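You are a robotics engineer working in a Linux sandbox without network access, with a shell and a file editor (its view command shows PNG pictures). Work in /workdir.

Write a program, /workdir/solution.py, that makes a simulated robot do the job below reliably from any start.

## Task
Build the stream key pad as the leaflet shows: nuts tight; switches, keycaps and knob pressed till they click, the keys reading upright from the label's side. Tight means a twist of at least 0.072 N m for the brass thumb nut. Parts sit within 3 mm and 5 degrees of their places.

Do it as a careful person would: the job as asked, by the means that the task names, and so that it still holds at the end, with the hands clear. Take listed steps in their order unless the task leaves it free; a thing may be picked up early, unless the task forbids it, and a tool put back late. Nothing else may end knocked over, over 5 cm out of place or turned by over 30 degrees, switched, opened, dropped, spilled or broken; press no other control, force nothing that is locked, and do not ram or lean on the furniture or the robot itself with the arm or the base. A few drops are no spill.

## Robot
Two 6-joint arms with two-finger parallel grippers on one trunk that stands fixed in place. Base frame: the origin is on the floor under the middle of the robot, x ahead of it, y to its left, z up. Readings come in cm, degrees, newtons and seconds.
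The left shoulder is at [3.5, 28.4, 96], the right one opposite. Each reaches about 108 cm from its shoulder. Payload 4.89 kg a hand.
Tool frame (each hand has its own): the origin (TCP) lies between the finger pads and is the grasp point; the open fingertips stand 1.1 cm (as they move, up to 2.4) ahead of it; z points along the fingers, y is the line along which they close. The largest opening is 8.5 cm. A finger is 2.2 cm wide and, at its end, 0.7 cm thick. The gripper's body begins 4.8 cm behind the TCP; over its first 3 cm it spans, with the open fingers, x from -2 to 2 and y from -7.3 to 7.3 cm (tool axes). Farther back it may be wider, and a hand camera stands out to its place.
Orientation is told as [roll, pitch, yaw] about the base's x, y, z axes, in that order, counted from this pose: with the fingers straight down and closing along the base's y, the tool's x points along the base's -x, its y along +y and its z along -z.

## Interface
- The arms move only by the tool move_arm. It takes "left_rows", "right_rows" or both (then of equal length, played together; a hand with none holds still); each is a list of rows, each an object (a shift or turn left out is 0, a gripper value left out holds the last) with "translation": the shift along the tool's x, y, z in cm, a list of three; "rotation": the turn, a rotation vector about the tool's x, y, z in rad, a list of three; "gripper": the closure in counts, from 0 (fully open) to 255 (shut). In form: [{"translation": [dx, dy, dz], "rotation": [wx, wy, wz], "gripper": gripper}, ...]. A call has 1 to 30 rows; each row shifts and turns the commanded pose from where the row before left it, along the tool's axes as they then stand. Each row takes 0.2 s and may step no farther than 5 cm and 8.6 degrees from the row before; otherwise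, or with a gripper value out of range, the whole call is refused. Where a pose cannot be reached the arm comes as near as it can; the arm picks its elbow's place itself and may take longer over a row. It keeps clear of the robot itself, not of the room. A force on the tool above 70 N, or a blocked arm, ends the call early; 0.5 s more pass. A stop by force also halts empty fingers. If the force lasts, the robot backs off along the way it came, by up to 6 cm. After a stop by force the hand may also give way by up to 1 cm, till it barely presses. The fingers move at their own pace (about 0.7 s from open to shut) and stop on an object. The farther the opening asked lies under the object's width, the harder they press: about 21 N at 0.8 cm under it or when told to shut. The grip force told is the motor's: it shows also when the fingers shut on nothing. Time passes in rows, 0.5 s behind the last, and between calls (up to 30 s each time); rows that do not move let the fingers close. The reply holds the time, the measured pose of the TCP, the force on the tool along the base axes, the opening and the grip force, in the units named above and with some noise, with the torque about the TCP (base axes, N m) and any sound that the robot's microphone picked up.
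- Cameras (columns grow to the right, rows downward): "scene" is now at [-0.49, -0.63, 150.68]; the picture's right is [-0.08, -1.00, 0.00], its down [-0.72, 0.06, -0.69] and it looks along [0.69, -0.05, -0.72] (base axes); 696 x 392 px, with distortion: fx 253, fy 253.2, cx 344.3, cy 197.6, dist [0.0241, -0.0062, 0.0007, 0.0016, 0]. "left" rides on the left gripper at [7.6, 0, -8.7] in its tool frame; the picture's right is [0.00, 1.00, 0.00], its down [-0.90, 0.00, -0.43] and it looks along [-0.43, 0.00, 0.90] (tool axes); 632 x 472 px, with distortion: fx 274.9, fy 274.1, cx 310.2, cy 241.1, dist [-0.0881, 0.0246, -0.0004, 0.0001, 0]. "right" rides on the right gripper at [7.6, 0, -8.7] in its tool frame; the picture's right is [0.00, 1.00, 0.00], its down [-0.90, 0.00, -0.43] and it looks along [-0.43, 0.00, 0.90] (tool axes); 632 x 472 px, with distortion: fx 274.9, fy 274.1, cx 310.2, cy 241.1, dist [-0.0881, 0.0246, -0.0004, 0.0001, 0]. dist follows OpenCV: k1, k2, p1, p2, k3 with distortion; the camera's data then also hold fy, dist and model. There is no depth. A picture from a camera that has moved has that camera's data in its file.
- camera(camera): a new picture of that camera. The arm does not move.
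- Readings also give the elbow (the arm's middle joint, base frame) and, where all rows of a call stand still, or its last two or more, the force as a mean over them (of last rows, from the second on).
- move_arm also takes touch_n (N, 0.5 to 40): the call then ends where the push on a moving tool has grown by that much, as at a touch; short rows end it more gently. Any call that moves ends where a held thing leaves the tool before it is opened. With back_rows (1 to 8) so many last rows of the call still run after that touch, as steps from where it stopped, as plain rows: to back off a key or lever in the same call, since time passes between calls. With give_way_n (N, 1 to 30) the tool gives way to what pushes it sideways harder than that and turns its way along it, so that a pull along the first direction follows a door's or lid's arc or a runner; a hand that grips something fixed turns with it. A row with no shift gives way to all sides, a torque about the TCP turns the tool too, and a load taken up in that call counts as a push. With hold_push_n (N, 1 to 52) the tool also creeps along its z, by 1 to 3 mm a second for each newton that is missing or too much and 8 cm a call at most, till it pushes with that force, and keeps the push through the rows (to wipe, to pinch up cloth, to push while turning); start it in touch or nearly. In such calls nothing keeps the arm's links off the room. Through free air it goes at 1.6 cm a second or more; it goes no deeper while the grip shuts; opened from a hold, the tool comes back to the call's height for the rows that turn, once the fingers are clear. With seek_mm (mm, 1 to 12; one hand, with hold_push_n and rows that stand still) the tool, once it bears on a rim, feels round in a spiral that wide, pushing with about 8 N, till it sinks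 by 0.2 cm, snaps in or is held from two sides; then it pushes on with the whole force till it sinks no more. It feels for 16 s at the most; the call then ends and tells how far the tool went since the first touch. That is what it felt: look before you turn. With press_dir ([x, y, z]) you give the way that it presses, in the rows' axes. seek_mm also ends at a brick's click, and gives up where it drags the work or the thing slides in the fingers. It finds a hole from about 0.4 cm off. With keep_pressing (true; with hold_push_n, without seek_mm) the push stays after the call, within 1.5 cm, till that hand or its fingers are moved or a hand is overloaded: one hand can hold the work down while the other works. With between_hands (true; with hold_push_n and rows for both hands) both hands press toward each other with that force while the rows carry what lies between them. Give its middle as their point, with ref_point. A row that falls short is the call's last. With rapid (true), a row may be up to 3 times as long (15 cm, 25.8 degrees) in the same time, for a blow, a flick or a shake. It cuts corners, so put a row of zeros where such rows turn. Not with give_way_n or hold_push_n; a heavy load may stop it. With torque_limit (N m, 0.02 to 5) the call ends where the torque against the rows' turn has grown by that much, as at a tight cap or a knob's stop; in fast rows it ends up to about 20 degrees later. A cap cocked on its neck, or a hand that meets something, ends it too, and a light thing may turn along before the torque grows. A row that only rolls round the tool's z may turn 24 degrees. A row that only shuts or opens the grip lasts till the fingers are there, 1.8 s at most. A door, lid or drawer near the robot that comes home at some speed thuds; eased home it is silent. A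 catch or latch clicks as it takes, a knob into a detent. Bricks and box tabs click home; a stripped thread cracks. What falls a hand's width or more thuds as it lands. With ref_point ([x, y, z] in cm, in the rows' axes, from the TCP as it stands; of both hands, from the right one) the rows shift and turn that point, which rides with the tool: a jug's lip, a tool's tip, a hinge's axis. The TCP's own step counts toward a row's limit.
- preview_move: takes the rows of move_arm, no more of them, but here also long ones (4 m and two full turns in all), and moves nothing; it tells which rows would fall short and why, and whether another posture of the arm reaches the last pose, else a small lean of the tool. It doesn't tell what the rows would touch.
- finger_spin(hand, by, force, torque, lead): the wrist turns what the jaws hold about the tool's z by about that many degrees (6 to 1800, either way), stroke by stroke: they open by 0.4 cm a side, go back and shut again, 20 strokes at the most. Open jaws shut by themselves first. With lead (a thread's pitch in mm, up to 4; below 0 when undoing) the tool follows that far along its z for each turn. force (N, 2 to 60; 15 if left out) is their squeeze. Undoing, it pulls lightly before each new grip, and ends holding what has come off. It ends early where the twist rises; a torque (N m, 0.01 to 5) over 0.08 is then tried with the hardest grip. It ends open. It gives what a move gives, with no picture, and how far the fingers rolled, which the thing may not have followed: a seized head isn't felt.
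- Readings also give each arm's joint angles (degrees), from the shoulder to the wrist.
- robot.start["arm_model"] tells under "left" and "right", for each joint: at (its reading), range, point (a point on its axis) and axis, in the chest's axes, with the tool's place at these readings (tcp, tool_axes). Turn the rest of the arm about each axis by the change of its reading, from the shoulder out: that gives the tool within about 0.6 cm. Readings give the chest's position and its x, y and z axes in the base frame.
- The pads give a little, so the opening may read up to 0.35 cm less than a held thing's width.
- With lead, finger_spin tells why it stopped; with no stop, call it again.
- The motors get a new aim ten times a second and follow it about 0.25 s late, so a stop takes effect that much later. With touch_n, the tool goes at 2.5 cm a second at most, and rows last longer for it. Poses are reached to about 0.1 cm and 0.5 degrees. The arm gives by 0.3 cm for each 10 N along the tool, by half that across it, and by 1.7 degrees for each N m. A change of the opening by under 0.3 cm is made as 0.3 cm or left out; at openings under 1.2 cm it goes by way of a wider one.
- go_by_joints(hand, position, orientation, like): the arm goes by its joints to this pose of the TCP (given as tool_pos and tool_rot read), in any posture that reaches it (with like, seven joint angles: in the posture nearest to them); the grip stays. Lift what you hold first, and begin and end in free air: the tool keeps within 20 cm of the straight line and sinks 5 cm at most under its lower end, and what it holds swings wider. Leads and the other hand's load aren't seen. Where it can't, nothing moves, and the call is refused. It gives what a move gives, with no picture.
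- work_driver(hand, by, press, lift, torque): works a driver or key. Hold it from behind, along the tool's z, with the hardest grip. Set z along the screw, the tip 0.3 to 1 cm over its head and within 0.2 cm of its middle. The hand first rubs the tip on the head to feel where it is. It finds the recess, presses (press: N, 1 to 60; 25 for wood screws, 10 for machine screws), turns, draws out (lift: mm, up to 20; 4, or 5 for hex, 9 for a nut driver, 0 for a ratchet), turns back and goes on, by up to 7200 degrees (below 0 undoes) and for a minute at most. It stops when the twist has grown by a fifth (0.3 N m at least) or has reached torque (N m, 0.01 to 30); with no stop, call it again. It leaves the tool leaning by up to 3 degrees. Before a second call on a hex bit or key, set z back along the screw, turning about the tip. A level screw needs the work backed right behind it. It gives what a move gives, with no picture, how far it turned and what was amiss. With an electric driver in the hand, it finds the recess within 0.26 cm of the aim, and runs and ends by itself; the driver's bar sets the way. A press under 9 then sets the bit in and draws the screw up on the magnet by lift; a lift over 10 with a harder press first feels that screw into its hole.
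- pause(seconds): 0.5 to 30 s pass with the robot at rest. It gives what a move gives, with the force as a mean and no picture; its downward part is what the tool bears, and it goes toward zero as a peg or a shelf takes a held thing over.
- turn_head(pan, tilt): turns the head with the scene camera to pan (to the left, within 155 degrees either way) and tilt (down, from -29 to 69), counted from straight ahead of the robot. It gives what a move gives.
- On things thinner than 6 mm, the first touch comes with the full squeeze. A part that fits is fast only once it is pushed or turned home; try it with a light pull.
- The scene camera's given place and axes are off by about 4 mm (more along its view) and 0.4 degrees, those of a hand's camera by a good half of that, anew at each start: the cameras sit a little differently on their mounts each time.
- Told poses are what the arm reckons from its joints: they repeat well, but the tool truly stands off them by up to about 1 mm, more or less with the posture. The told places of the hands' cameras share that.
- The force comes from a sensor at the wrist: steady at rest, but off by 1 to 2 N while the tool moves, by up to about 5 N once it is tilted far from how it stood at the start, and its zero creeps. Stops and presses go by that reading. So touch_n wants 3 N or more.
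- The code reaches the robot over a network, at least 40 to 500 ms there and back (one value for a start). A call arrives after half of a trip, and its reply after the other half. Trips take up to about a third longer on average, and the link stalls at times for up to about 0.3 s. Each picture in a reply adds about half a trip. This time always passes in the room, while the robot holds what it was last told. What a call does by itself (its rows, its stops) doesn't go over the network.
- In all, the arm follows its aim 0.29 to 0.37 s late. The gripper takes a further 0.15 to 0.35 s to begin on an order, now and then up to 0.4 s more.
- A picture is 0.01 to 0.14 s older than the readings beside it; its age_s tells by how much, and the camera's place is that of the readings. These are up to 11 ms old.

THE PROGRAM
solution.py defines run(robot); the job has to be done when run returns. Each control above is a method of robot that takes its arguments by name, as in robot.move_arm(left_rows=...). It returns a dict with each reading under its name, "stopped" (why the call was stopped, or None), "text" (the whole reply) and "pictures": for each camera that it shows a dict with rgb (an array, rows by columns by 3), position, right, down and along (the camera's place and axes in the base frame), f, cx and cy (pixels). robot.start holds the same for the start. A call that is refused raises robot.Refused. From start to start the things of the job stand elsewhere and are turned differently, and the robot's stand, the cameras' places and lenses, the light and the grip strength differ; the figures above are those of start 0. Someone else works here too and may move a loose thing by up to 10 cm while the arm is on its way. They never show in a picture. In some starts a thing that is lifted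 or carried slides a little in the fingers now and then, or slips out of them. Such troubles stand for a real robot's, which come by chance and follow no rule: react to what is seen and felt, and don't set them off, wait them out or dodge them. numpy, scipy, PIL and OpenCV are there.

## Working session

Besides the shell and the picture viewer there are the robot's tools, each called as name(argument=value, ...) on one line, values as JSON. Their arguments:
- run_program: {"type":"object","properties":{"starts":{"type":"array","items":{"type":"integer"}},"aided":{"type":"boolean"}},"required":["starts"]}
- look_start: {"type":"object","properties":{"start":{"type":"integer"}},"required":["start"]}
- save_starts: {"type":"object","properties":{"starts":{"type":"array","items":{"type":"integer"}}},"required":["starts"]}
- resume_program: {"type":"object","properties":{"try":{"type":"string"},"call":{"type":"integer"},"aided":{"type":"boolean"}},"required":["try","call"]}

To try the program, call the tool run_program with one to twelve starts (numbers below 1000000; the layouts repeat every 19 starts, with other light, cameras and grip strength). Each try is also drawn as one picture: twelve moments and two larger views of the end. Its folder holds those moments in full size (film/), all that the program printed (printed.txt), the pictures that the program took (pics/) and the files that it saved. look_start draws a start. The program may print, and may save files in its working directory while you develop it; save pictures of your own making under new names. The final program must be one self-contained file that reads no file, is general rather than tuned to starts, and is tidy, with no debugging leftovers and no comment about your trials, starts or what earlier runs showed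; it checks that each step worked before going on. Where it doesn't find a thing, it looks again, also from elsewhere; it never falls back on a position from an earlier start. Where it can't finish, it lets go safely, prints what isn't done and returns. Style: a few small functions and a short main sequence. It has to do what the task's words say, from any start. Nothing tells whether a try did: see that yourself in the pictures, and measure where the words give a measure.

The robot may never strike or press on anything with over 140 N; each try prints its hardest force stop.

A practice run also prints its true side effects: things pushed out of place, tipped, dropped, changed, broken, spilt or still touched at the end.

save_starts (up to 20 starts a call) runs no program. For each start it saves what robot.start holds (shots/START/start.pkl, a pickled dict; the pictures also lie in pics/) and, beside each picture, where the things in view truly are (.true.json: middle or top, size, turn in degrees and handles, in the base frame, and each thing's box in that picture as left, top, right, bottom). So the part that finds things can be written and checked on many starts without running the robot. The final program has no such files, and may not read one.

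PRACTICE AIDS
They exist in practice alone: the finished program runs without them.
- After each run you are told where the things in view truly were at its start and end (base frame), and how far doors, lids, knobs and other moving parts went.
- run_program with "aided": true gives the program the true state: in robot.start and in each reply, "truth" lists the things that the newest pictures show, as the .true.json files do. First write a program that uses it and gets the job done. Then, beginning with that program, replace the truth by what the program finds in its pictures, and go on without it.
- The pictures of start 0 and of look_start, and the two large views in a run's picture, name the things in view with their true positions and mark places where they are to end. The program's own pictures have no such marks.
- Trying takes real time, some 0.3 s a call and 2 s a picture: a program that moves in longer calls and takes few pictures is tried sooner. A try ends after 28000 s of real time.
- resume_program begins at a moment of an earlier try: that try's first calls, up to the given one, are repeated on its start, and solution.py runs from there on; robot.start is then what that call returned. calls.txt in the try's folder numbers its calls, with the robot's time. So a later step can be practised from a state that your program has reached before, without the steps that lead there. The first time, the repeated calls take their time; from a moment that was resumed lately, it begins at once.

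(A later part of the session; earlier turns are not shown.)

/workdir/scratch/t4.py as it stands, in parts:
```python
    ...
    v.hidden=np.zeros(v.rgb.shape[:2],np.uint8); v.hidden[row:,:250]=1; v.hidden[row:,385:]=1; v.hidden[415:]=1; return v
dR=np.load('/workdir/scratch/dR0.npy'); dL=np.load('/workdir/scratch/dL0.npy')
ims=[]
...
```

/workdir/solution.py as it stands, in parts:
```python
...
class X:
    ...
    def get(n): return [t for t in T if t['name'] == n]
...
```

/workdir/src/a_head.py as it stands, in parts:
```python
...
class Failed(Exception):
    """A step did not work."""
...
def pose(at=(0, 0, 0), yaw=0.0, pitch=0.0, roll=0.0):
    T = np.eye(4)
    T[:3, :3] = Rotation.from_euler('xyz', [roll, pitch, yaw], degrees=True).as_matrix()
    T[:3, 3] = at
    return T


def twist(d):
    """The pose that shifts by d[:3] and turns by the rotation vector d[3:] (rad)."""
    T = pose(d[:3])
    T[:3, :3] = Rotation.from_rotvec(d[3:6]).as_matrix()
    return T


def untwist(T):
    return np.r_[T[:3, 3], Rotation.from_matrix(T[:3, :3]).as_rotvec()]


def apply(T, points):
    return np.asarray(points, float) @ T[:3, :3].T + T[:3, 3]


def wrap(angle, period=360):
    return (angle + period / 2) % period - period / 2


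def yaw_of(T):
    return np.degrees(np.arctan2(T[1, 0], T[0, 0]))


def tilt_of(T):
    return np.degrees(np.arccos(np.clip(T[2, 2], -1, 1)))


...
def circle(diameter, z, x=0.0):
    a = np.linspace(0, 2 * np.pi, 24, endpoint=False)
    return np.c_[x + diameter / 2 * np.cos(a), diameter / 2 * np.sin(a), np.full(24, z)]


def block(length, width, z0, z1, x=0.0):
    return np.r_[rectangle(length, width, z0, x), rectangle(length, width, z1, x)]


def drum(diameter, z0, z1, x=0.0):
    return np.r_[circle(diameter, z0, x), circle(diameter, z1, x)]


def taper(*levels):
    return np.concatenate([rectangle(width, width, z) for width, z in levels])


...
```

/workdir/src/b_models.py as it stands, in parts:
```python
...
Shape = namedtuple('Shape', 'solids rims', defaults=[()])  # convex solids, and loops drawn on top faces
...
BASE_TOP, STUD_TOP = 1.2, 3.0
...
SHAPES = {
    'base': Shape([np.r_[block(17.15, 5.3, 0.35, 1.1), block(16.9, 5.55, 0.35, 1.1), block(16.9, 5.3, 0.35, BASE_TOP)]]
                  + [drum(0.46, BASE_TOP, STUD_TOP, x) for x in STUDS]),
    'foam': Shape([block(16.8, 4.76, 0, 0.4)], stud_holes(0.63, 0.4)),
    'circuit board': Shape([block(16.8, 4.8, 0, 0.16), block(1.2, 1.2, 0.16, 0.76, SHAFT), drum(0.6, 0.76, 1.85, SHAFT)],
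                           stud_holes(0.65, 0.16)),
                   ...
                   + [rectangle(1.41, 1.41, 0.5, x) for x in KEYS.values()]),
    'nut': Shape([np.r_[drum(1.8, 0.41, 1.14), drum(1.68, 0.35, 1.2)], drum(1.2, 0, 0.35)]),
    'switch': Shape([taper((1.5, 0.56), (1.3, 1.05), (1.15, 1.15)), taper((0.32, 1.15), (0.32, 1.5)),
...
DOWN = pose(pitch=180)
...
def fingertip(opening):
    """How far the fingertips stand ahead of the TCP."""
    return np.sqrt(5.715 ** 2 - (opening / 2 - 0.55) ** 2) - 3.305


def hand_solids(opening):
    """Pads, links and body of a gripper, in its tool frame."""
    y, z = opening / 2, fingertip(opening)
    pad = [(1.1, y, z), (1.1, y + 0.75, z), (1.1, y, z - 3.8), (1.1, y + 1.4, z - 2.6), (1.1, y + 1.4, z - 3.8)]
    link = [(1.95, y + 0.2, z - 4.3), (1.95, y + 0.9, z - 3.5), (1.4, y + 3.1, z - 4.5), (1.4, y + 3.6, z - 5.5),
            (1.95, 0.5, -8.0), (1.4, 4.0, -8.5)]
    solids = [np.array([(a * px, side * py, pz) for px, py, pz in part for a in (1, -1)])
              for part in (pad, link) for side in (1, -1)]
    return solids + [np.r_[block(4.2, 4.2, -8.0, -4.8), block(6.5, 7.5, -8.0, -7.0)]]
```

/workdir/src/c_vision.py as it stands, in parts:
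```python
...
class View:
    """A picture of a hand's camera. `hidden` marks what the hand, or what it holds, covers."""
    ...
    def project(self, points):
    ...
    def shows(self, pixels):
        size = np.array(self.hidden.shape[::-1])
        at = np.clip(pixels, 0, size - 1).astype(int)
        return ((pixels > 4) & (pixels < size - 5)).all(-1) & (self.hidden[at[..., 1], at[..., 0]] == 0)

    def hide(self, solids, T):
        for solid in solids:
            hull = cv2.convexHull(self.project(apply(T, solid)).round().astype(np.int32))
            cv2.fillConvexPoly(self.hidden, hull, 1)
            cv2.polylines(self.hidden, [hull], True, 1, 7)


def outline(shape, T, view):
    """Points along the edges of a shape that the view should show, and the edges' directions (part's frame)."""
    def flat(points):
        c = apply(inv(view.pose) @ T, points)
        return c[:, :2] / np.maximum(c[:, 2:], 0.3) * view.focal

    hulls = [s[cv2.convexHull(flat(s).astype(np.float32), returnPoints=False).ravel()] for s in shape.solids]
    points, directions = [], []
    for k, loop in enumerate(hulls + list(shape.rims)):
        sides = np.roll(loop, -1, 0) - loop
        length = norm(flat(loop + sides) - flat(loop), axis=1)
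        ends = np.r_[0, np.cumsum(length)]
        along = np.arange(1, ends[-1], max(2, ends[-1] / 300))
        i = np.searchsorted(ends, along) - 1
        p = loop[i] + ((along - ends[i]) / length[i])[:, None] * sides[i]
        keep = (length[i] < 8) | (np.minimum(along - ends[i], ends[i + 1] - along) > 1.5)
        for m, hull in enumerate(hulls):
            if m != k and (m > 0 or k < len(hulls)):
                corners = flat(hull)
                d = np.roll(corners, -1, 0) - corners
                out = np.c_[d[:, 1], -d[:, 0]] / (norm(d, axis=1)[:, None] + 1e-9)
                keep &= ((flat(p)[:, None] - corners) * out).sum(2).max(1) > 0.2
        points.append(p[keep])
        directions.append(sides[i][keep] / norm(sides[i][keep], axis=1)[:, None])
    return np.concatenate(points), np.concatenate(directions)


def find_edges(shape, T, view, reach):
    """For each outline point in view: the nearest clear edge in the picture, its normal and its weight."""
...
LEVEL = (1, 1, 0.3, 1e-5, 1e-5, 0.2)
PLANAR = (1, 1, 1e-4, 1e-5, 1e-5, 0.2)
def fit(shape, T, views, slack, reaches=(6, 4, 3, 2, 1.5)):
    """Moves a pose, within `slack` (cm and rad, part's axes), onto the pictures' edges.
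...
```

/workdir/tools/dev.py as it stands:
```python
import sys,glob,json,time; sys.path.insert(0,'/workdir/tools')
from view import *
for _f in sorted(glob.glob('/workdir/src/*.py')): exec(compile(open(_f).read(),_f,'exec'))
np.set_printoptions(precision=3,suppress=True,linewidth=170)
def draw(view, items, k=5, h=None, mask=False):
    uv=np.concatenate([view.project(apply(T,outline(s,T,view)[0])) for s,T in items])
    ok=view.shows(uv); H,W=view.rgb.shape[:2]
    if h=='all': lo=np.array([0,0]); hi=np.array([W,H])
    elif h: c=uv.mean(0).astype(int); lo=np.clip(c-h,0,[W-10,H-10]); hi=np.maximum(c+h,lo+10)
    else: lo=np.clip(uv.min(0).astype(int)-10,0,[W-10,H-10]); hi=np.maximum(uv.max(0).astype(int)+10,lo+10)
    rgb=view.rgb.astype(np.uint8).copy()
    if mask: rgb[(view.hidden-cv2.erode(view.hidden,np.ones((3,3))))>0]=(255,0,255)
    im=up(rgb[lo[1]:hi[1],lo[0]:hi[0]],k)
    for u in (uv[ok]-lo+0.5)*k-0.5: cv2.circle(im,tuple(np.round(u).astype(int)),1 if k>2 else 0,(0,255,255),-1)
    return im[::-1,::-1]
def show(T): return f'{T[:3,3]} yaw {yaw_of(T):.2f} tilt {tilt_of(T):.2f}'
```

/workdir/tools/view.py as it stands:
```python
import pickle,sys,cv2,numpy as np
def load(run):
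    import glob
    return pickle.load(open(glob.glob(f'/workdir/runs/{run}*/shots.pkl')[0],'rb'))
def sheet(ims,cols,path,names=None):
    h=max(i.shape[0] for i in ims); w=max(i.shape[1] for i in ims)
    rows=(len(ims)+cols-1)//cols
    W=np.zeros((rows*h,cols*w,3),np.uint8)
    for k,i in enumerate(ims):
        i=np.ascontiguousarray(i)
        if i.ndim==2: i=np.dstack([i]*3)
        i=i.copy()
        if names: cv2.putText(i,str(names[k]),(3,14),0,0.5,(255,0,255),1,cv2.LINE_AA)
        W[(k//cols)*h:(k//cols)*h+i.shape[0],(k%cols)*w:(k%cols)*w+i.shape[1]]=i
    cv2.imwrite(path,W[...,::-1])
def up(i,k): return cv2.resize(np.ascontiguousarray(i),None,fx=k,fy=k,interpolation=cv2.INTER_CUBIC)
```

View /workdir/scratch/a.png

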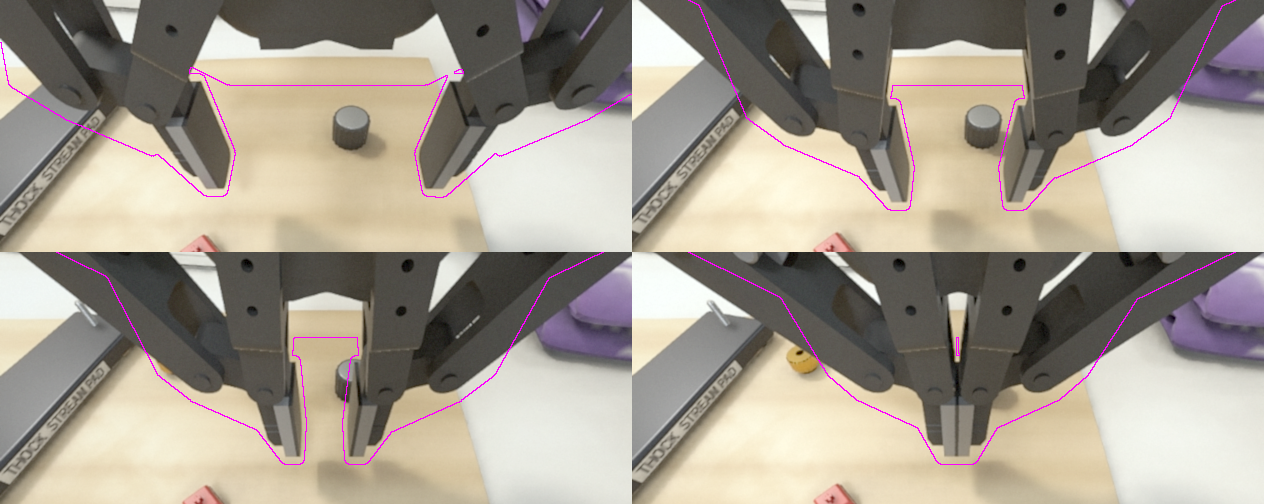

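View /workdir/scratch/b.png

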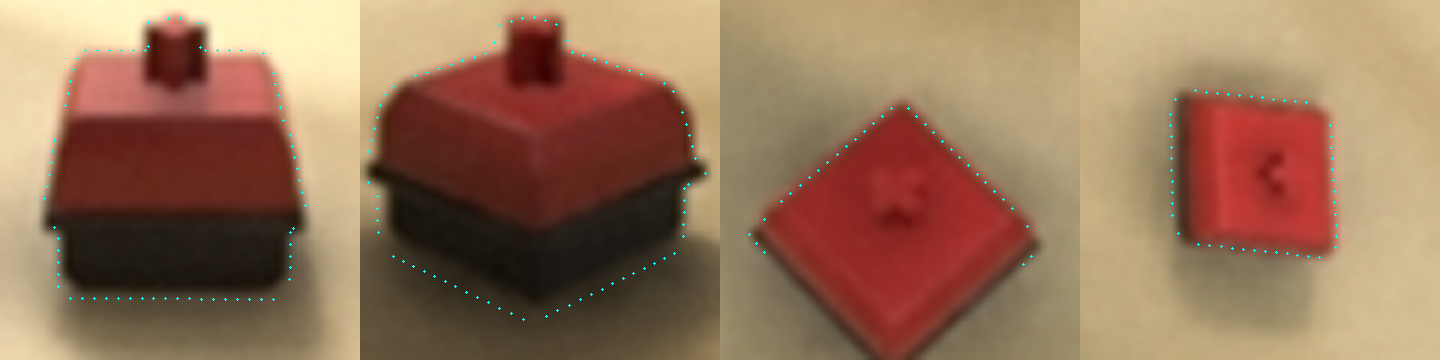

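```bash
cd /workdir; python3 - <<'E'
s=open('src/c_vision.py').read()
s=s.replace("sum(2).max(1) > 0.2","sum(2).max(1) > (0.2 if m < k else -0.2)")
open('src/c_vision.py','w').write(s)
s=open('src/b_models.py').read()
s=s.replace("(1.95, 0.5, -8.0), (1.4, 4.0, -8.5)]","(1.95, 0.5, -8.0), (1.0, 5.0 + y / 2, -7.5)]").replace("np.r_[block(4.2, 4.2, -8.0, -4.8), block(6.5, 7.5, -8.0, -7.0)]","np.r_[block(4.0, 4.0, -8.0, -5.2), block(6.5, 7.5, -8.0, -7.0)]")
open('src/b_models.py','w').write(s)
E
cat > scratch/t6.py <<'E'
exec(open('/workdir/tools/dev.py').read())
from scipy.optimize import minimize
S={s['name']:s for s in load('003')}; S2={s['name']:s for s in load('002')}; S4={s['name']:s for s in load('004_start0')}
E=twist(np.load('/workdir/scratch/dR0.npy'))
def tune(name,mk,p0,T,shots,zfix=True):
    vs=[View(p['pic'],8.5,E) for p in shots]; p0=np.array(p0,float); p=p0.copy()
    for it in range(3):
        sh=mk(p); T,q=fit(sh,T,vs,PLANAR,(3,2,1.5))
        Ed=[find_edges(sh,T,v,2) for v in vs]
        def cost(x):
            s=mk(x[3:]); TT=T@pose((x[0],x[1],0),x[2]*30); o=[]
            for v,(P,f,n,w) in zip(vs,Ed):
                d=[]
                for sol in s.solids:
                    h=cv2.convexHull(v.project(apply(TT,sol)).astype(np.float32),returnPoints=False).ravel(); c=v.project(apply(TT,sol[h]))
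                    e=np.roll(c,-1,0)-c; out=np.c_[e[:,1],-e[:,0]]/(norm(e,axis=1)[:,None]+1e-9); d.append(((f[:,None]-c)*out).sum(2).max(1))
                o.append(np.min(d,0)*w)
            o=np.concatenate(o); return np.r_[np.sign(o)*np.sqrt(np.log1p((o/.4)**2)),(x[3:]-p0)/.04]
        r=least_squares(cost,np.r_[0,0,0,p],diff_step=None,max_nfev=15); p=r.x[3:]
    T,q=fit(mk(p),T,vs,PLANAR,(3,2,1.5)); print(name,p,show(T),q)
    for v in vs: T1,q=fit(mk(p),T,[v],PLANAR,(3,2,1.5)); print('   ',T1[:2,3]-T[:2,3],round(yaw_of(T1)-yaw_of(T),1),round(q,2),end='')
    print()
    return [draw(v,[(mk(p),T)],5,30) for v in vs[:3]]
def sw(x):
    a0,a,zc,f,w0,w1,z3,w2,z4,z5=x
    return Shape([taper((w0,.56),(w1,z3),(w2,z4)),taper((.32,z4),(.32,z5)),taper((a0,0),(a,zc),(a,.5)),taper((f,.5),(f,.56))])
ims=tune('sw',sw,[1.2,1.36,.1,1.56,1.48,1.3,1.03,1.15,1.13,1.48],pose((73.052,-16.079,72.78),133),[S4['rsw'],S4['rsw2'],S2['rsw'],S['cal50'],S['cal100'],S['cal150']])
ims+=tune('key',lambda x:Shape([taper((x[0],0),(x[1],x[2]),(x[3],x[4]))]),[1.8,1.52,.88,1.42,.94],pose((67.405,-24.916,72.78),54.7),[S4['bkey'],S2['bkey'],S['g0'],S['cal150']])
ims+=tune('nut',lambda x:Shape([np.r_[drum(x[0],x[1]+.06,x[2]-.06),drum(x[0]-.12,x[1],x[2])],drum(x[3],0,x[1])]),[1.8,.38,1.2,1.2],pose((83.31,-11.74,72.78)),[S4['nut'],S2['nut'],S2['baseA'],S2['baseC'],S['cal100'],S['cal150']])
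ims+=tune('knob',lambda x:Shape([np.r_[drum(x[0],0,x[1]),circle(x[2],x[3])]]),[2.15,1.5,1.95,1.6],pose((81.054,-23.56,72.78)),[S4['knob'],S2['knob'],S2['baseB'],S['g0']])
sheet(ims,6,'/workdir/scratch/b.png')
vs=[View(p['pic'],8.5,E) for p in [S2['baseA'],S2['baseB'],S2['baseC'],S4['base'],S4['stud']]+[S[n] for n in S if n.startswith('cal')]]
T,q=fit(SHAPES['base'],pose((79.4,-3.4,72.78),-17),vs,LEVEL); print(show(T),q)
for v in vs: T1,q=fit(SHAPES['base'],T,[v],PLANAR,(3,2,1.5)); print('   ',T1[:2,3]-T[:2,3],round(yaw_of(T1)-yaw_of(T),2),round(q,2),end='')
E
python3 scratch/t6.py
```

```text
sw [1.126 1.358 0.131 1.547 1.484 1.368 0.982 1.16  1.128 1.498] [ 73.043 -16.084  72.78 ] yaw 132.71 tilt 0.00 0.88436866
    [-0.026 -0.032] -0.2 0.93    [ 0.044 -0.026] -0.1 0.85    [0.001 0.003] -0.1 1.0    [-0.021  0.006] 0.4 0.98    [0.013 0.032] -0.1 1.0    [-0.005  0.001] -0.1 1.0
key [1.762 1.536 0.868 1.437 0.929] [ 67.403 -24.909  72.78 ] yaw 54.61 tilt 0.00 0.9766667
    [0.028 0.02 ] -0.4 0.99    [ 0.002 -0.008] -0.0 0.97    [-0.003  0.005] -0.3 0.99    [-0.029 -0.012] -0.5 0.93
nut [1.805 0.299 1.191 1.312] [ 83.306 -11.734  72.78 ] yaw -9.89 tilt 0.00 0.8315277
    [-0.011 -0.015] 5.9 0.85    [ 0.007 -0.011] -0.8 0.85    [-0.003  0.015] 1.7 0.87    [0.027 0.018] 1.6 1.0    [-0.005  0.004] -2.0 0.93    [-0.02  -0.004] -0.4 0.62
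knob [2.152 1.417 1.977 1.591] [ 81.091 -23.563  72.78 ] yaw -7.14 tilt 0.00 0.9805195
    [ 0.007 -0.005] -0.3 0.99    [-0.006  0.011] -2.1 0.99    [ 0.025 -0.028] 0.0 1.0    [-0.012  0.007] -0.0 1.0
[79.398 -3.385 72.837] yaw -16.68 tilt 0.00 0.7069108
    [-0.007  0.03 ] 0.06 0.87    [ 0.037 -0.024] -0.05 0.93    [-0.002  0.016] 0.06 0.98    [-0.027  0.033] -0.11 0.39    [-0.045 -0.016] 0.13 0.53    [-0.016 -0.011] 0.05 0.95    [-0.035 -0.037] -0.0 0.9    [-0.017 -0.003] -0.11 0.88    [0.02  0.041] 0.01 0.74    [ 0.027 -0.003] -0.02 0.8    [-0.012  0.032] 0.07 0.75    [0.002 0.02 ] -0.25 0.65    [0.055 0.024] 0.12 0.97    [ 0.017 -0.059] -0.18 0.75    [-0.016 -0.018] -0.17 0.75    [ 0.006 -0.025] -0.14 0.92
```

View /workdir/scratch/b.png

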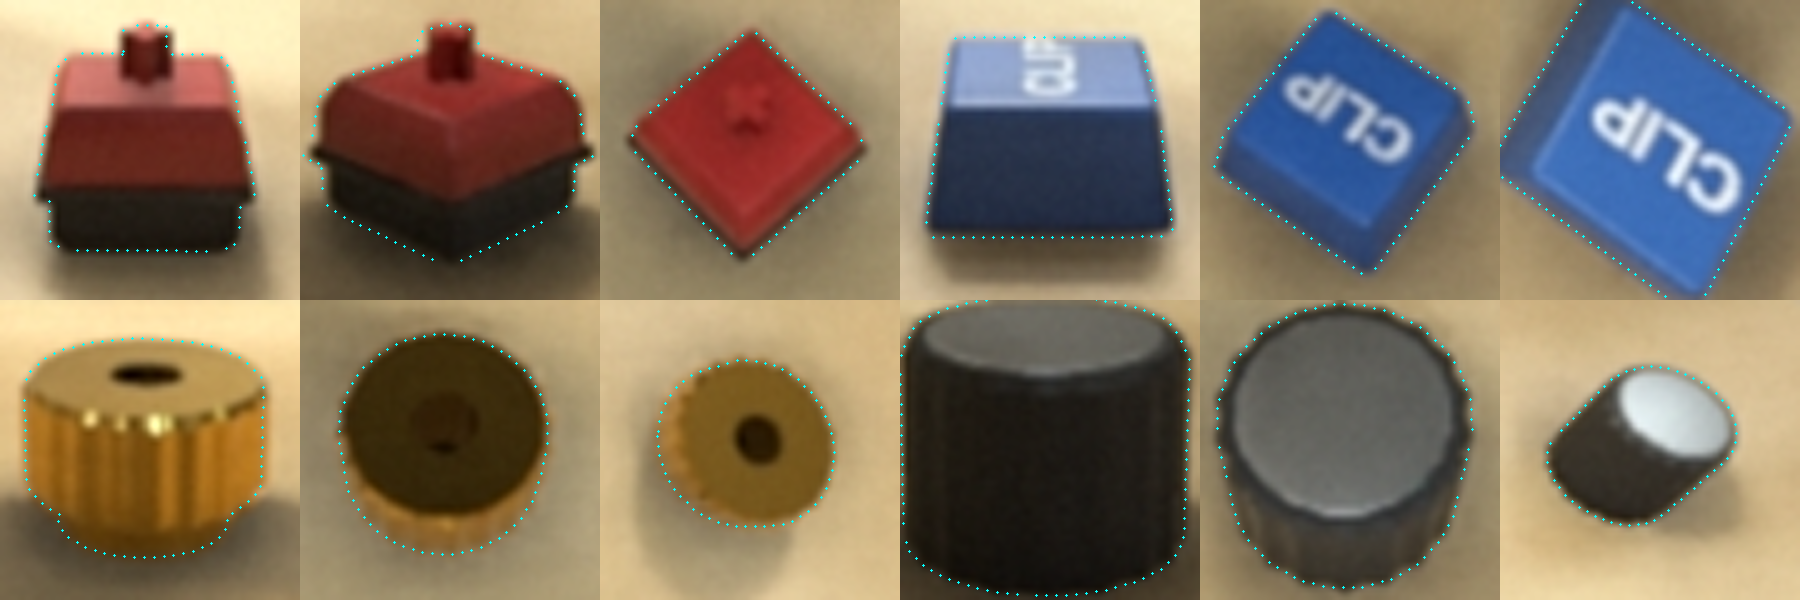

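```bash
cd /workdir; python3 - <<'E'
s=open('src/b_models.py').read()
a=s.index("    'nut': Shape"); b=s.index("}\n\nDOWN")
s=s[:a]+"""    'nut': Shape([np.r_[drum(1.81, 0.4, 1.13), drum(1.69, 0.34, 1.19)], drum(1.25, 0, 0.34)]),
    'switch': Shape([taper((1.48, 0.56), (1.36, 0.98), (1.16, 1.13)), taper((0.32, 1.13), (0.32, 1.5)),
                     taper((1.13, 0), (1.36, 0.13), (1.36, 0.5)), taper((1.55, 0.5), (1.55, 0.56))]),
    'keycap': Shape([taper((1.76, 0), (1.54, 0.87), (1.44, 0.93))]),
    'knob': Shape([np.r_[drum(2.15, 0, 1.42), circle(1.98, 1.59)]]),
"""+s[b:]
open('src/b_models.py','w').write(s)
E
cat > src/e_hand.py <<'E'


# ---------------------------------------------------------------- moving a hand

def downward(at, yaw=0.0, lean=0.0):
    """A tool pose with the camera looking towards `yaw`; a positive lean swings the fingers that way."""
    return pose(at, yaw, -lean) @ DOWN


def raised(T, height):
    return pose((0, 0, height)) @ T


def backed(T, distance):
    return T @ pose((0, 0, -distance))


def swing_and_yaw(T):
    """Splits a tool's orientation into the lean of its fingers (a rotation vector) and a turn about the vertical."""
    axis = np.cross([0, 0, -1], T[:3, 2])
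    swing = axis * np.arctan2(norm(axis), -T[2, 2]) / (norm(axis) + 1e-12)
    return swing, yaw_of(twist(np.r_[0, 0, 0, -swing]) @ T @ DOWN)


class Hand:
    """One arm. Its poses are told in the frame in which its own calibrated camera sees the table."""

    def __init__(self, robot, side):
        self.robot, self.side, self.reply = robot, side, robot.start
        self.inward = 1 if side == 'right' else -1
        self.shoulder = np.array([6.0, -42.0 * self.inward, 96.0])
        self.mount_error, self.offset = np.eye(4), np.zeros(3)

    def reading(self, name):
        return self.reply[f'{self.side}_{name}']

    @property
    def pose(self):
        roll, pitch, yaw = self.reading('tool_rot')
        return pose(self.offset + self.reading('tool_pos'), yaw, pitch, roll) @ DOWN

    @property
    def opening(self):
        return self.reading('gripper_width')

    def posture(self, T):
        """For a tool pose: the arm's heading, its spare reach, the last joint's angle and the wrist's height."""
        wrist = T[:3, 3] - 24.2 * T[:3, 2] - self.shoulder
        heading = np.arctan2(wrist[1], wrist[0]) - self.inward * np.arcsin(min(1, 13.4 / norm(wrist[:2])))
        ahead = np.array([np.cos(heading), np.sin(heading), 0])
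        link = np.cross(T[:3, 2], [-ahead[1], ahead[0], 0])
        link /= norm(link)
        end = wrist - 10 * link
        roll = np.degrees(np.arctan2(link @ T[:3, 1], -link @ T[:3, 0]))
        return np.degrees(heading), 81.7 - np.hypot(end @ ahead, end[2]), roll, min(end[2], wrist[2]) + self.shoulder[2]

    def reaches(self, T, spare=0.7):
        _, slack, roll, height = self.posture(T)
        return slack > spare and abs(roll) < 166 and height > 80.5

    def path(self, start, end, step):
        """Poses from start to end; the hand turns the way round that its last joint allows."""
        ends = []
        for T in (start, end):
            swing, yaw = swing_and_yaw(T)
            heading = self.posture(T)[0]
            ends.append(np.r_[T[:3, 3], swing, heading + wrap(yaw - heading)])
        d = ends[1] - ends[0]
        count = int(max(norm(d[:3]) / step, np.hypot(np.degrees(norm(d[3:6])), d[6]) / 7.6)) + 1
        return [twist(a) @ downward((0, 0, 0), a[6]) for a in np.linspace(*ends, count + 1)[1:]]

    def call(self, name, **arguments):
        self.reply = getattr(self.robot, name)(**arguments)
        return self.reply

    def rows(self, rows, **options):
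        return self.call('move_arm', **{f'{self.side}_rows': rows}, **options)

    def move(self, *targets, step=4.8, opening=None, **options):
        """Goes through the targets. Returns True if a touch ended the move."""
        poses = [self.pose]
        for target in targets:
            poses += self.path(poses[-1], target, step)
        steps = [untwist(inv(a) @ b) for a, b in zip(poses, poses[1:])]
        rows = [{'translation': d[:3].tolist(), 'rotation': d[3:].tolist()} for d in steps] + [{}]
        if opening is not None:
            rows[0]['gripper'] = counts(opening)
        for chunk in np.array_split(rows, (len(rows) + 29) // 30):
            if self.rows(list(chunk), **options)['stopped']:
                if 'touch_n' in options:
                    return True
                raise Failed(f"the {self.side} arm stopped: {self.reply['stopped']}")
        if norm(self.pose[:3, 3] - targets[-1][:3, 3]) > 1.0:
            raise Failed(f'the {self.side} arm fell short')
        return False

    def settle_at(self, T):
        """Takes out the arm's small error by short steps, which it follows closely."""
        for _ in range(4):
            error = untwist(inv(self.pose) @ T)
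            if norm(error[:2]) < 0.02 and norm(error[3:]) < 0.003 and abs(error[2]) < 0.1:
                break
            self.move(backed(T, 0.15), T)

    def set_opening(self, opening):
        self.rows([{'gripper': counts(opening)}])

    def look(self):
        picture = self.robot.camera(camera=self.side)['pictures'][self.side]
        view = View(picture, self.opening, self.mount_error)
        self.offset = view.tool[:3, 3] - self.reading('tool_pos')
        return view


def counts(opening):
    return int(np.clip(round(255 * (1 - opening / 8.5)), 0, 255))
E
cat > tools/trace.py <<'E'


# ---- development tracing (not part of the final program)
import pickle as _pk, time as _tm
_LOG, _SHOTS = [], []
def log(*a):
    _LOG.append(' '.join(f'{x:.2f}' if isinstance(x, (float, np.floating)) else str(np.round(x, 2).tolist()) if isinstance(x, np.ndarray) else str(x) for x in a))
def sh(T):
    return f'{np.round(T[:3,3],2).tolist()} y{yaw_of(T):.1f} t{tilt_of(T):.1f}'
_N = [0]
class _Robot:
    def __init__(s, r): s._r = r; s.start = r.start; s.Refused = r.Refused
    def __getattr__(s, n):
        def f(**k):
            r = getattr(s._r, n)(**k); _N[0] += 1
            if n == 'camera':
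                _LOG.append(f'  #{_N[0]} shot {len(_SHOTS)}')
                return r
            h = k.get('hand') or ('left' if 'left_rows' in k else 'right')
            known = ('clock', 'left_', 'right_', 'chest', 'head pan', 'left joints', 'right joints')
            extra = ' / '.join(l for l in r['text'].split('\n') if not l.startswith(known))
            o = {a: b for a, b in k.items() if not a.endswith('rows') and a != 'hand'}
            if 'clock' in r:
                _LOG.append(f"  #{_N[0]} {r['clock']} {h[0]} {'' if n == 'move_arm' else n}{o or ''} {r[h+'_tool_pos']} {r[h+'_tool_rot']} F{r[h+'_contact_force']} Tz{r[h+'_wrist_torque'][2]} w{r[h+'_gripper_width']} {r[h+'_finger_force']} {extra}".replace(', ', ','))
            return r
        return f
_look = Hand.look
def _traced_look(self):
    pic = {}
    cam = self.robot.camera
    def grab(**k):
        r = cam(**k); pic.update(r['pictures'][self.side]); pic['truth'] = r.get('truth'); return r
    self.robot.__dict__['camera'] = grab
    try: v = _look(self)
    finally: del self.robot.__dict__['camera']
    v.index = len(_SHOTS)
    _SHOTS.append(dict(pic={k: x for k, x in pic.items() if k != 'rgb'}, call=_N[0], side=self.side, opening=self.opening, err=self.mount_error.copy(), fits=[],
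                       png=cv2.imencode('.png', pic['rgb'])[1].tobytes()))
    return v
Hand.look = _traced_look
_fit = fit
def fit(shape, T, views, *a, **k):
    T1, q = _fit(shape, T, views, *a, **k)
    name = [n for n, s in SHAPES.items() if s is shape]
    for v in views:
        if hasattr(v, 'index'): _SHOTS[v.index]['fits'].append((name[0] if name else tuple(shape), T1, q))
    return T1, q
_run = run
def run(robot):
    t = _tm.time()
    try: _run(_Robot(robot))
    except Exception:
        import traceback; _LOG.append(traceback.format_exc()); print(traceback.format_exc()[-600:])
    finally:
        _LOG.append(f'real {_tm.time() - t:.0f}')
        open('log.txt', 'w').write('\n'.join(_LOG) + '\n'); _pk.dump(_SHOTS, open('shots.pkl', 'wb'))
E
cat >> tools/dev.py <<'E'
def views(run):
    out=[]
    for s in load(run):
        p=dict(s['pic']); p['rgb']=cv2.imdecode(np.frombuffer(s['png'],np.uint8),1)
        v=View(p,s['opening'],s['err']); v.info=s; v.pic=p
        v.fits=[(SHAPES[n] if isinstance(n,str) else Shape(*n),T,q) for n,T,q in s['fits']]; out.append(v)
    return out
def shot(v,k=1,box=None,fits=True,last=None):
    rgb=v.rgb.astype(np.uint8); x0,y0,x1,y1=box or (0,0,632,472); im=up(rgb[y0:y1,x0:x1],k) if k!=1 else rgb[y0:y1,x0:x1].copy()
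    for s,T,q in (v.fits[-last:] if last else v.fits) if fits else []:
        uv=v.project(apply(T,outline(s,T,v)[0])); uv=uv[v.shows(uv)]
        for u in (uv-[x0,y0]+0.5)*k-0.5: cv2.circle(im,tuple(np.round(u).astype(int)),1 if k>2 else 0,(0,255,255),-1)
    return im[::-1,::-1]
E
cat > scratch/ex4.py <<'E'

DL, DR = DLVAL, DRVAL
def truth(robot, name, k=0):
    t = [t for t in robot.start['truth'] if t['name'] == name][k]
    return pose((*t['centre'][:2], t['foot_top_z'][0]), t['yaw'])
def near(hand, T, yaw):
    h = hand.posture(downward(T[:3, 3]))[0]
    return min((yaw, yaw + 180), key=lambda a: abs(wrap(a - h)))
def run(robot):
    L, R = Hand(robot, 'left'), Hand(robot, 'right')
    L.mount_error, R.mount_error = twist(np.array(DL)), twist(np.array(DR))
    R.move(downward((55, -35, 95)))
    B = truth(robot, 'stream pad base')
    vs = []
    for yaw in (-77, -17):
        L.move(downward(B[:3, 3] + [0, 0, 9], yaw)); vs.append(L.look())
    B, q = fit(SHAPES['base'], B, vs, LEVEL); log('base', sh(B), q)
    z = BASE_TOP
    for kind, name, below, th, under in (('foam', 'pink foam sheet', 0.1, 0.4, 0.3), ('circuit board', 'green circuit board', 0.25, 0.16, 0.8), ('plate', 'silver switch plate', 0.0, 0.5, 0.8)):
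        T = truth(robot, name)
        L.move(downward(T[:3, 3] + [0, 0, 7], -90), opening=6.2); v = L.look()
        T, q = fit(SHAPES[kind], T, [v], LEVEL); log(kind, sh(T), q)
        G = T @ downward((0, 0, fingertip(4.8) - below))
        L.move(G, step=2); L.settle_at(G)
        L.set_opening(4.8 - under); L.rows([{}])
        H = inv(L.pose) @ T
        L.move(raised(G, 4), step=2)
        L.move(B @ pose((0, 7, 7)) @ inv(H)); v = L.look()
        P, q = fit(SHAPES[kind], v.tool @ H, [v], FREE); log('held', untwist(inv(H) @ inv(v.tool) @ P) * [1, 1, 1, 57, 57, 57], q); H = inv(v.tool) @ P
        v.hide(SHAPES[kind].solids, P)
        if kind == 'foam':
            B1, q = fit(SHAPES['base'], B, [v], PLANAR); log('base', sh(B1), q)
        G = B @ pose((0, 0, STUD_TOP + 0.5)) @ inv(H)
        L.move(raised(G, 1.5), G); L.settle_at(G); v = L.look()
        P, q = fit(SHAPES[kind], v.tool @ H, [v], FREE); log('held', untwist(inv(B) @ P) * [1, 1, 1, 57, 57, 57], q)
        L.move(B @ pose((0, 0, z - 0.2)) @ inv(H), step=0.3, touch_n=3)
        log('down', untwist(inv(B) @ L.pose @ H) * [1, 1, 1, 57, 57, 57], z); L.look()
        L.set_opening(6.2)
        L.move(raised(L.pose, 5), step=2); v = L.look()
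        P, q = fit(SHAPES[kind], B @ pose((0, 0, z)), [v], FREE); log('lies', untwist(inv(B) @ P) * [1, 1, 1, 57, 57, 57], q)
        z += th
    L.move(downward((55, 35, 92)))
E
cat > tools/mk.sh <<'E'
#!/bin/bash
# usage: mk.sh experiment.py  -> solution.py with tracing
cd /workdir
cat src/[a-y]_*.py $1 tools/trace.py > solution.py
python3 - <<'P'
import numpy as np
s=open('/workdir/solution.py').read()
s=s.replace('DLVAL',str(np.load('/workdir/scratch/dL0.npy').round(5).tolist())).replace('DRVAL',str(np.load('/workdir/scratch/dR0.npy').round(5).tolist()))
open('/workdir/solution.py','w').write(s)
P
python3 -c "import solution"
E
chmod +x tools/mk.sh; tools/mk.sh scratch/ex4.py; python3 - <<'E'
exec(open('/workdir/tools/dev.py').read())
class R: start=pickle.load(open('/workdir/shots/0/start.pkl','rb'))
for s in ('left','right'):
    h=Hand(R,s); print(h.posture(h.pose), R.start[s+'_joint angles'], h.posture(downward((75,0,75),60,30)))
    P=h.path(h.pose,downward((75,0,75),160,40),4.8); print(len(P),max(np.degrees(norm(untwist(inv(a)@b)[3:])) for a,b in zip(P,P[1:])), np.abs(P[-1]-downward((75,0,75),160,40)).max())
E
```

```text
(np.float64(-10.44828732765149), np.float64(28.81828968209686), np.float64(-10.348287327651489), np.float64(121.02)) [10.4, 14.8, 0.0, 99.5, 114.3, 90.0, 10.4] (np.float64(-30.40634206808764), np.float64(10.847097905101734), np.float64(-90.46920078269318), np.float64(95.95781477158341))
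27 7.550268939801526 8.318901123516298e-13
(np.float64(6.1602746802988255), np.float64(32.551591543075574), np.float64(6.1602746802988255), np.float64(128.94)) [6.2, -2.0, 0.0, 106.1, 104.0, 90.0, 6.2] (np.float64(15.626059927049274), np.float64(21.705844201815502), np.float64(-40.27472121139313), np.float64(92.14304668221214))
22 7.496259552223699 8.317790900491673e-13
```

run_program(starts=[0], aided=true)

```text
start 0: the program ran to its end; ended at 120 s after 75 calls; force stops 0; side effects: none; picture: runs/005_start0/film.png
truly, at the start (base frame, cm): stream pad base middle [79.5, -3.5, 74.2], turned -17.0 degrees; pink foam sheet middle [84.2, 20.1, 73.7], turned -90.0 degrees; green circuit board middle [76.2, 20.0, 74.4], turned -90.0 degrees; silver switch plate middle [68.2, 20.0, 73.7], turned -90.0 degrees; brass thumb nut middle [83.4, -11.8, 73.3], turned -76.0 degrees; brass thumb nut middle [99.4, -25.8, 72.6], turned -15.0 degrees; red pad switch middle [73.2, -16.2, 73.5], turned 133.0 degrees; red pad keycap middle [64.9, 4.1, 73.2], turned 56.0 degrees; blue pad switch middle [68.1, -35.2, 72.8], turned 147.0 degrees; blue pad keycap middle [67.5, -25.0, 73.2], turned 54.0 degrees; yellow pad switch middle [62.6, -9.5, 73.5], turned 128.0 degrees; yellow pad keycap middle [69.1, -11.5, 73.2], turned 38.0 degrees; black volume knob middle [81.2, -23.7, 73.5], turned -9.0 degrees; key pad kit board middle [74.8, -0.5, 72.7], turned -90.0 degrees
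truly, at the end (base frame, cm): stream pad base middle [79.5, -3.5, 74.2], turned -17.0 degrees; pink foam sheet middle [79.5, -3.5, 74.3], turned -16.0 degrees; green circuit board middle [79.5, -3.5, 75.4], turned -16.0 degrees; silver switch plate middle [79.5, -3.5, 74.9], turned -17.0 degrees; brass thumb nut middle [99.4, -25.8, 72.6], turned -15.0 degrees; red pad switch middle [73.2, -16.2, 73.5], turned 133.0 degrees; red pad keycap middle [64.9, 4.1, 73.2], turned 56.0 degrees; blue pad switch middle [68.1, -35.2, 72.8], turned 147.0 degrees; blue pad keycap middle [67.5, -25.0, 73.2], turned 54.0 degrees; yellow pad switch middle [62.6, -9.5, 73.5], turned 128.0 degrees; yellow pad keycap middle [69.1, -11.5, 73.2], turned 38.0 degrees; black volume knob middle [81.2, -23.7, 73.5], turned -9.0 degrees; key pad kit board middle [74.8, -0.5, 72.7], turned -90.0 degrees
```

```bash
cd /workdir; cat runs/005_start0/log.txt | cut -c1-230
```

```text
  #1 1.8 r  [55.0,-35.0,94.99] [0.1,0.1,0.0] F[-0.2,0.1,0.2] Tz-0.01 w8.52 0.1 
  #2 5.1 l  [79.43,-3.48,81.74] [-0.1,0.1,-76.9] F[-0.3,0.2,-0.1] Tz-0.01 w8.52 0.1 
  #3 shot 0
  #4 8.4 l  [79.54,-3.47,81.74] [-0.1,0.0,-17.1] F[-0.1,0.3,-0.6] Tz-0.01 w8.52 0.1 
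  #5 shot 1
base [79.51, -3.6, 72.77] y-16.7 t0.0 0.95
  #6 13.0 l  [84.11,20.18,80.5] [0.1,0.2,-89.9] F[-0.1,-0.7,0.2] Tz-0.01 w6.24 0.0 
  #7 shot 2
foam [84.23, 19.92, 73.47] y-89.8 t0.0 0.99
  #8 16.1 l  [84.22,19.89,75.53] [-0.1,-0.3,-89.9] F[-0.1,0.0,0.1] Tz0.0 w6.24 0.1 
  #9 17.6 l  [84.24,20.0,75.48] [0.0,0.2,-89.9] F[-0.4,-0.3,0.0] Tz0.0 w6.24 0.1 
  #10 19.1 l  [84.16,19.96,75.46] [0.0,0.2,-89.9] F[0.0,-0.2,0.1] Tz-0.01 w6.24 0.0 
  #11 20.7 l  [84.26,19.94,75.46] [0.4,-0.3,-89.4] F[-0.5,0.4,-0.4] Tz0.01 w6.24 0.2 
  #12 22.2 l  [84.16,19.95,75.44] [-0.1,-0.3,-89.8] F[0.0,0.4,0.0] Tz0.01 w6.24 0.0 
  #13 23.7 l  [84.17,19.96,75.46] [0.0,0.2,-89.8] F[-0.3,0.4,0.1] Tz0.0 w4.6 1.0 
  #14 24.8 l  [84.17,19.96,75.47] [0.0,0.2,-89.8] F[0.1,0.3,-0.1] Tz0.0 w4.6 1.7 stopped in row 1 (left hand): the held thing left the tool; the commanded pose is now the measured one
  #15 26.5 l  [84.2,19.97,79.49] [0.0,0.2,-89.8] F[-0.1,0.3,-0.5] Tz0.0 w4.56 1.4 
  #16 29.6 l  [81.49,3.09,81.76] [0.1,0.1,-16.9] F[0.1,0.3,0.0] Tz0.0 w4.56 1.5 
  #17 shot 3
held [-0.02, -0.03, -0.29, -0.14, -1.97, 0.03] 0.63
base [79.52, -3.57, 72.77] y-16.7 t0.0 1.00
  #18 32.1 l  [79.58,-3.64,78.56] [0.0,2.2,-16.5] F[-0.1,0.5,0.2] Tz0.01 w4.56 1.7 
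  #19 33.7 l  [79.67,-3.55,78.61] [0.0,2.2,-16.5] F[-0.2,0.0,0.0] Tz0.01 w4.56 1.7 
  #20 35.2 l  [79.59,-3.65,78.5] [0.0,2.2,-17.0] F[-0.3,0.0,0.0] Tz0.0 w4.56 1.4 
  #21 36.7 l  [79.58,-3.53,78.58] [0.0,2.2,-17.0] F[-0.4,-0.3,-0.1] Tz0.0 w4.56 1.5 
  #22 38.3 l  [79.57,-3.67,78.48] [0.5,2.3,-16.5] F[0.0,-0.3,-0.1] Tz-0.01 w4.56 1.2 
  #23 shot 4
held [-0.02, -0.06, 3.38, 0.44, 0.1, 0.12] 0.65
  #24 41.5 l {'touch_n': 3} [79.57,-3.59,76.29] [0.1,1.8,-16.5] F[-0.4,-0.2,0.8] Tz0.0 w4.56 1.1 stopped in row 9 (left hand): the force on the tool changed by as much as was asked; the commanded pose now lies on the row's line,as
down [-0.01, 0.0, 1.2, -0.04, -0.38, 0.21] 1.20
  #25 shot 5
  #26 43.5 l  [79.57,-3.59,76.29] [0.1,1.8,-16.5] F[-0.3,-0.1,0.6] Tz0.0 w6.24 0.1 
  #27 45.2 l  [79.59,-3.6,81.27] [0.1,1.8,-16.5] F[-0.5,0.0,-0.7] Tz-0.01 w6.24 0.1 
  #28 shot 6
lies [-0.0, -0.02, 1.38, 0.06, 0.65, 0.21] 0.98
  #29 48.9 l  [76.17,20.08,80.58] [-0.1,-0.1,-90.1] F[0.1,-0.3,0.3] Tz0.0 w6.24 0.0 
  #30 shot 7
circuit board [76.24, 19.91, 73.43] y-89.7 t0.0 1.00
  #31 51.2 l  [76.24,19.94,75.25] [0.3,-0.1,-89.5] F[-0.3,-0.4,0.6] Tz-0.01 w6.24 0.1 
  #32 52.9 l  [76.26,19.95,75.37] [-0.2,0.4,-90.0] F[-0.6,-0.1,0.4] Tz0.0 w6.24 0.1 
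  #33 54.4 l  [76.22,20.03,75.28] [-0.2,-0.1,-89.5] F[-0.3,-0.6,0.5] Tz0.0 w6.24 0.0 
  #34 55.9 l  [76.18,19.94,75.39] [0.2,-0.1,-90.0] F[0.0,-0.4,0.2] Tz0.0 w6.24 0.0 
  #35 57.5 l  [76.29,20.04,75.27] [0.2,-0.1,-89.5] F[-0.4,0.2,0.2] Tz0.01 w6.24 0.1 
  #36 59.0 l  [76.29,20.04,75.29] [0.2,-0.1,-89.5] F[-0.4,-0.1,-0.1] Tz0.01 w4.8 16.8 
  #37 60.1 l  [76.29,20.04,75.29] [0.2,-0.1,-89.5] F[-0.6,-0.1,0.0] Tz0.0 w4.8 16.4 
  #38 61.8 l  [76.2,19.97,79.27] [-0.2,-0.1,-89.5] F[-0.2,0.1,-0.7] Tz0.0 w4.8 15.9 
  #39 65.0 l  [81.4,3.22,81.59] [0.2,0.1,-17.0] F[-0.5,0.2,0.0] Tz0.0 w4.8 17.1 
  #40 shot 8
held [0.05, 0.07, -0.04, 0.08, -0.05, 0.1] 0.98
  #41 67.2 l  [79.44,-3.55,78.13] [0.3,-0.3,-16.0] F[-0.2,-0.1,0.1] Tz0.0 w4.8 16.2 
  #42 68.7 l  [79.43,-3.55,78.14] [0.2,0.2,-16.5] F[0.0,-0.3,0.1] Tz-0.01 w4.8 16.6 
  #43 70.2 l  [79.41,-3.43,78.13] [0.2,0.2,-16.5] F[-0.5,0.2,0.0] Tz-0.01 w4.8 16.1 
  #44 71.7 l  [79.31,-3.53,78.12] [-0.2,-0.4,-16.5] F[-0.5,-0.3,-0.1] Tz0.0 w4.8 16.4 
  #45 73.2 l  [79.4,-3.56,78.11] [0.3,-0.3,-17.0] F[-0.2,-0.2,-0.1] Tz0.0 w4.8 16.6 
  #46 shot 9
held [0.01, -0.0, 3.51, -0.03, -0.25, -0.53] 0.97
  #47 76.2 l {'touch_n': 3} [79.41,-3.53,76.52] [0.2,0.2,-16.5] F[0.0,-0.3,0.7] Tz0.01 w4.8 16.6 stopped in row 8 (left hand): the force on the tool changed by as much as was asked; the commanded pose now lies on the row's line,as
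down [0.0, 0.03, 1.91, 0.08, 0.25, 0.02] 1.60
  #48 shot 10
  #49 78.3 l  [79.41,-3.54,76.54] [0.2,0.2,-16.5] F[-0.1,-0.1,0.8] Tz0.01 w6.2 0.1 
  #50 80.0 l  [79.4,-3.54,81.54] [0.2,0.2,-16.5] F[0.0,0.0,-0.3] Tz0.0 w6.2 0.2 
  #51 shot 11
lies [-0.0, -0.01, 1.75, 0.02, 0.27, 0.21] 0.95
  #52 83.6 l  [68.18,20.13,80.44] [0.3,-0.4,-89.9] F[0.0,-0.3,0.2] Tz0.0 w6.2 0.1 
  #53 shot 12
plate [68.23, 19.86, 73.52] y-89.7 t0.0 0.98
  #54 85.8 l  [68.2,19.91,75.69] [-0.2,0.2,-89.8] F[-0.6,0.2,0.5] Tz0.01 w6.2 0.1 
  #55 87.4 l  [68.19,19.93,75.6] [-0.2,0.2,-89.8] F[-0.3,-0.1,0.5] Tz0.01 w6.2 0.1 
  #56 89.0 l  [68.18,19.92,75.61] [0.2,-0.4,-89.8] F[-0.2,0.2,0.6] Tz0.01 w6.2 0.2 
  #57 90.6 l  [68.23,19.94,75.56] [-0.2,0.3,-89.7] F[-0.1,-0.1,1.0] Tz0.0 w6.2 0.1 
  #58 92.1 l  [68.2,19.95,75.65] [0.3,-0.2,-89.7] F[0.0,0.1,0.3] Tz-0.01 w6.2 0.1 
  #59 94.5 l  [68.21,19.95,75.65] [0.3,-0.2,-89.7] F[0.1,-0.7,1.2] Tz0.0 w4.8 21.2 
  #60 95.6 l  [68.2,19.95,75.65] [0.3,-0.2,-89.7] F[0.3,0.4,0.5] Tz0.01 w4.8 20.5 
  #61 97.1 l  [68.21,19.93,79.51] [-0.3,0.3,-89.7] F[-0.1,0.0,-1.0] Tz-0.01 w4.8 20.0 
  #62 100.2 l  [81.5,3.17,81.97] [0.2,-0.2,-16.5] F[-0.5,0.2,-1.0] Tz0.0 w4.8 21.2 
  #63 shot 13
held [-0.01, 0.01, 0.01, -0.08, 0.06, 0.05] 0.97
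  #64 102.5 l  [79.52,-3.57,78.38] [0.5,-0.6,-16.5] F[0.2,0.1,-0.6] Tz0.0 w4.8 20.5 
  #65 104.0 l  [79.51,-3.58,78.34] [0.4,0.0,-17.0] F[-0.2,0.0,-0.8] Tz-0.01 w4.8 21.3 
  #66 105.6 l  [79.49,-3.58,78.31] [0.5,-0.5,-16.5] F[-0.2,-0.1,-0.8] Tz-0.01 w4.8 20.9 
  #67 107.1 l  [79.39,-3.56,78.39] [0.4,0.0,-16.5] F[-0.2,-0.4,-0.9] Tz-0.01 w4.8 20.7 
  #68 108.7 l  [79.56,-3.57,78.3] [0.1,-0.6,-16.9] F[0.1,-0.1,-0.7] Tz0.0 w4.8 20.6 
  #69 shot 14
held [0.06, 0.01, 3.41, -0.15, -0.26, -0.22] 0.99
  #70 111.8 l {'touch_n': 3} [79.52,-3.6,76.76] [0.3,-0.2,-16.8] F[-0.7,-0.4,0.7] Tz-0.01 w4.8 20.5 stopped in row 8 (left hand): the force on the tool changed by as much as was asked; the commanded pose now lies on the row's line
down [0.03, -0.02, 1.86, -0.08, 0.06, -0.13] 1.76
  #71 shot 15
  #72 113.8 l  [79.54,-3.6,76.76] [0.3,-0.2,-16.9] F[-0.3,-0.1,0.6] Tz0.0 w6.28 0.0 
  #73 115.6 l  [79.57,-3.58,81.77] [0.3,-0.2,-16.9] F[-0.3,0.3,-0.3] Tz-0.01 w6.28 0.1 
  #74 shot 16
lies [0.05, 0.02, 1.95, -0.11, 0.4, -0.22] 0.95
  #75 119.3 l  [54.83,34.97,91.97] [0.0,-0.2,0.0] F[-0.3,-0.1,0.0] Tz0.0 w6.28 0.0 
real 290
```

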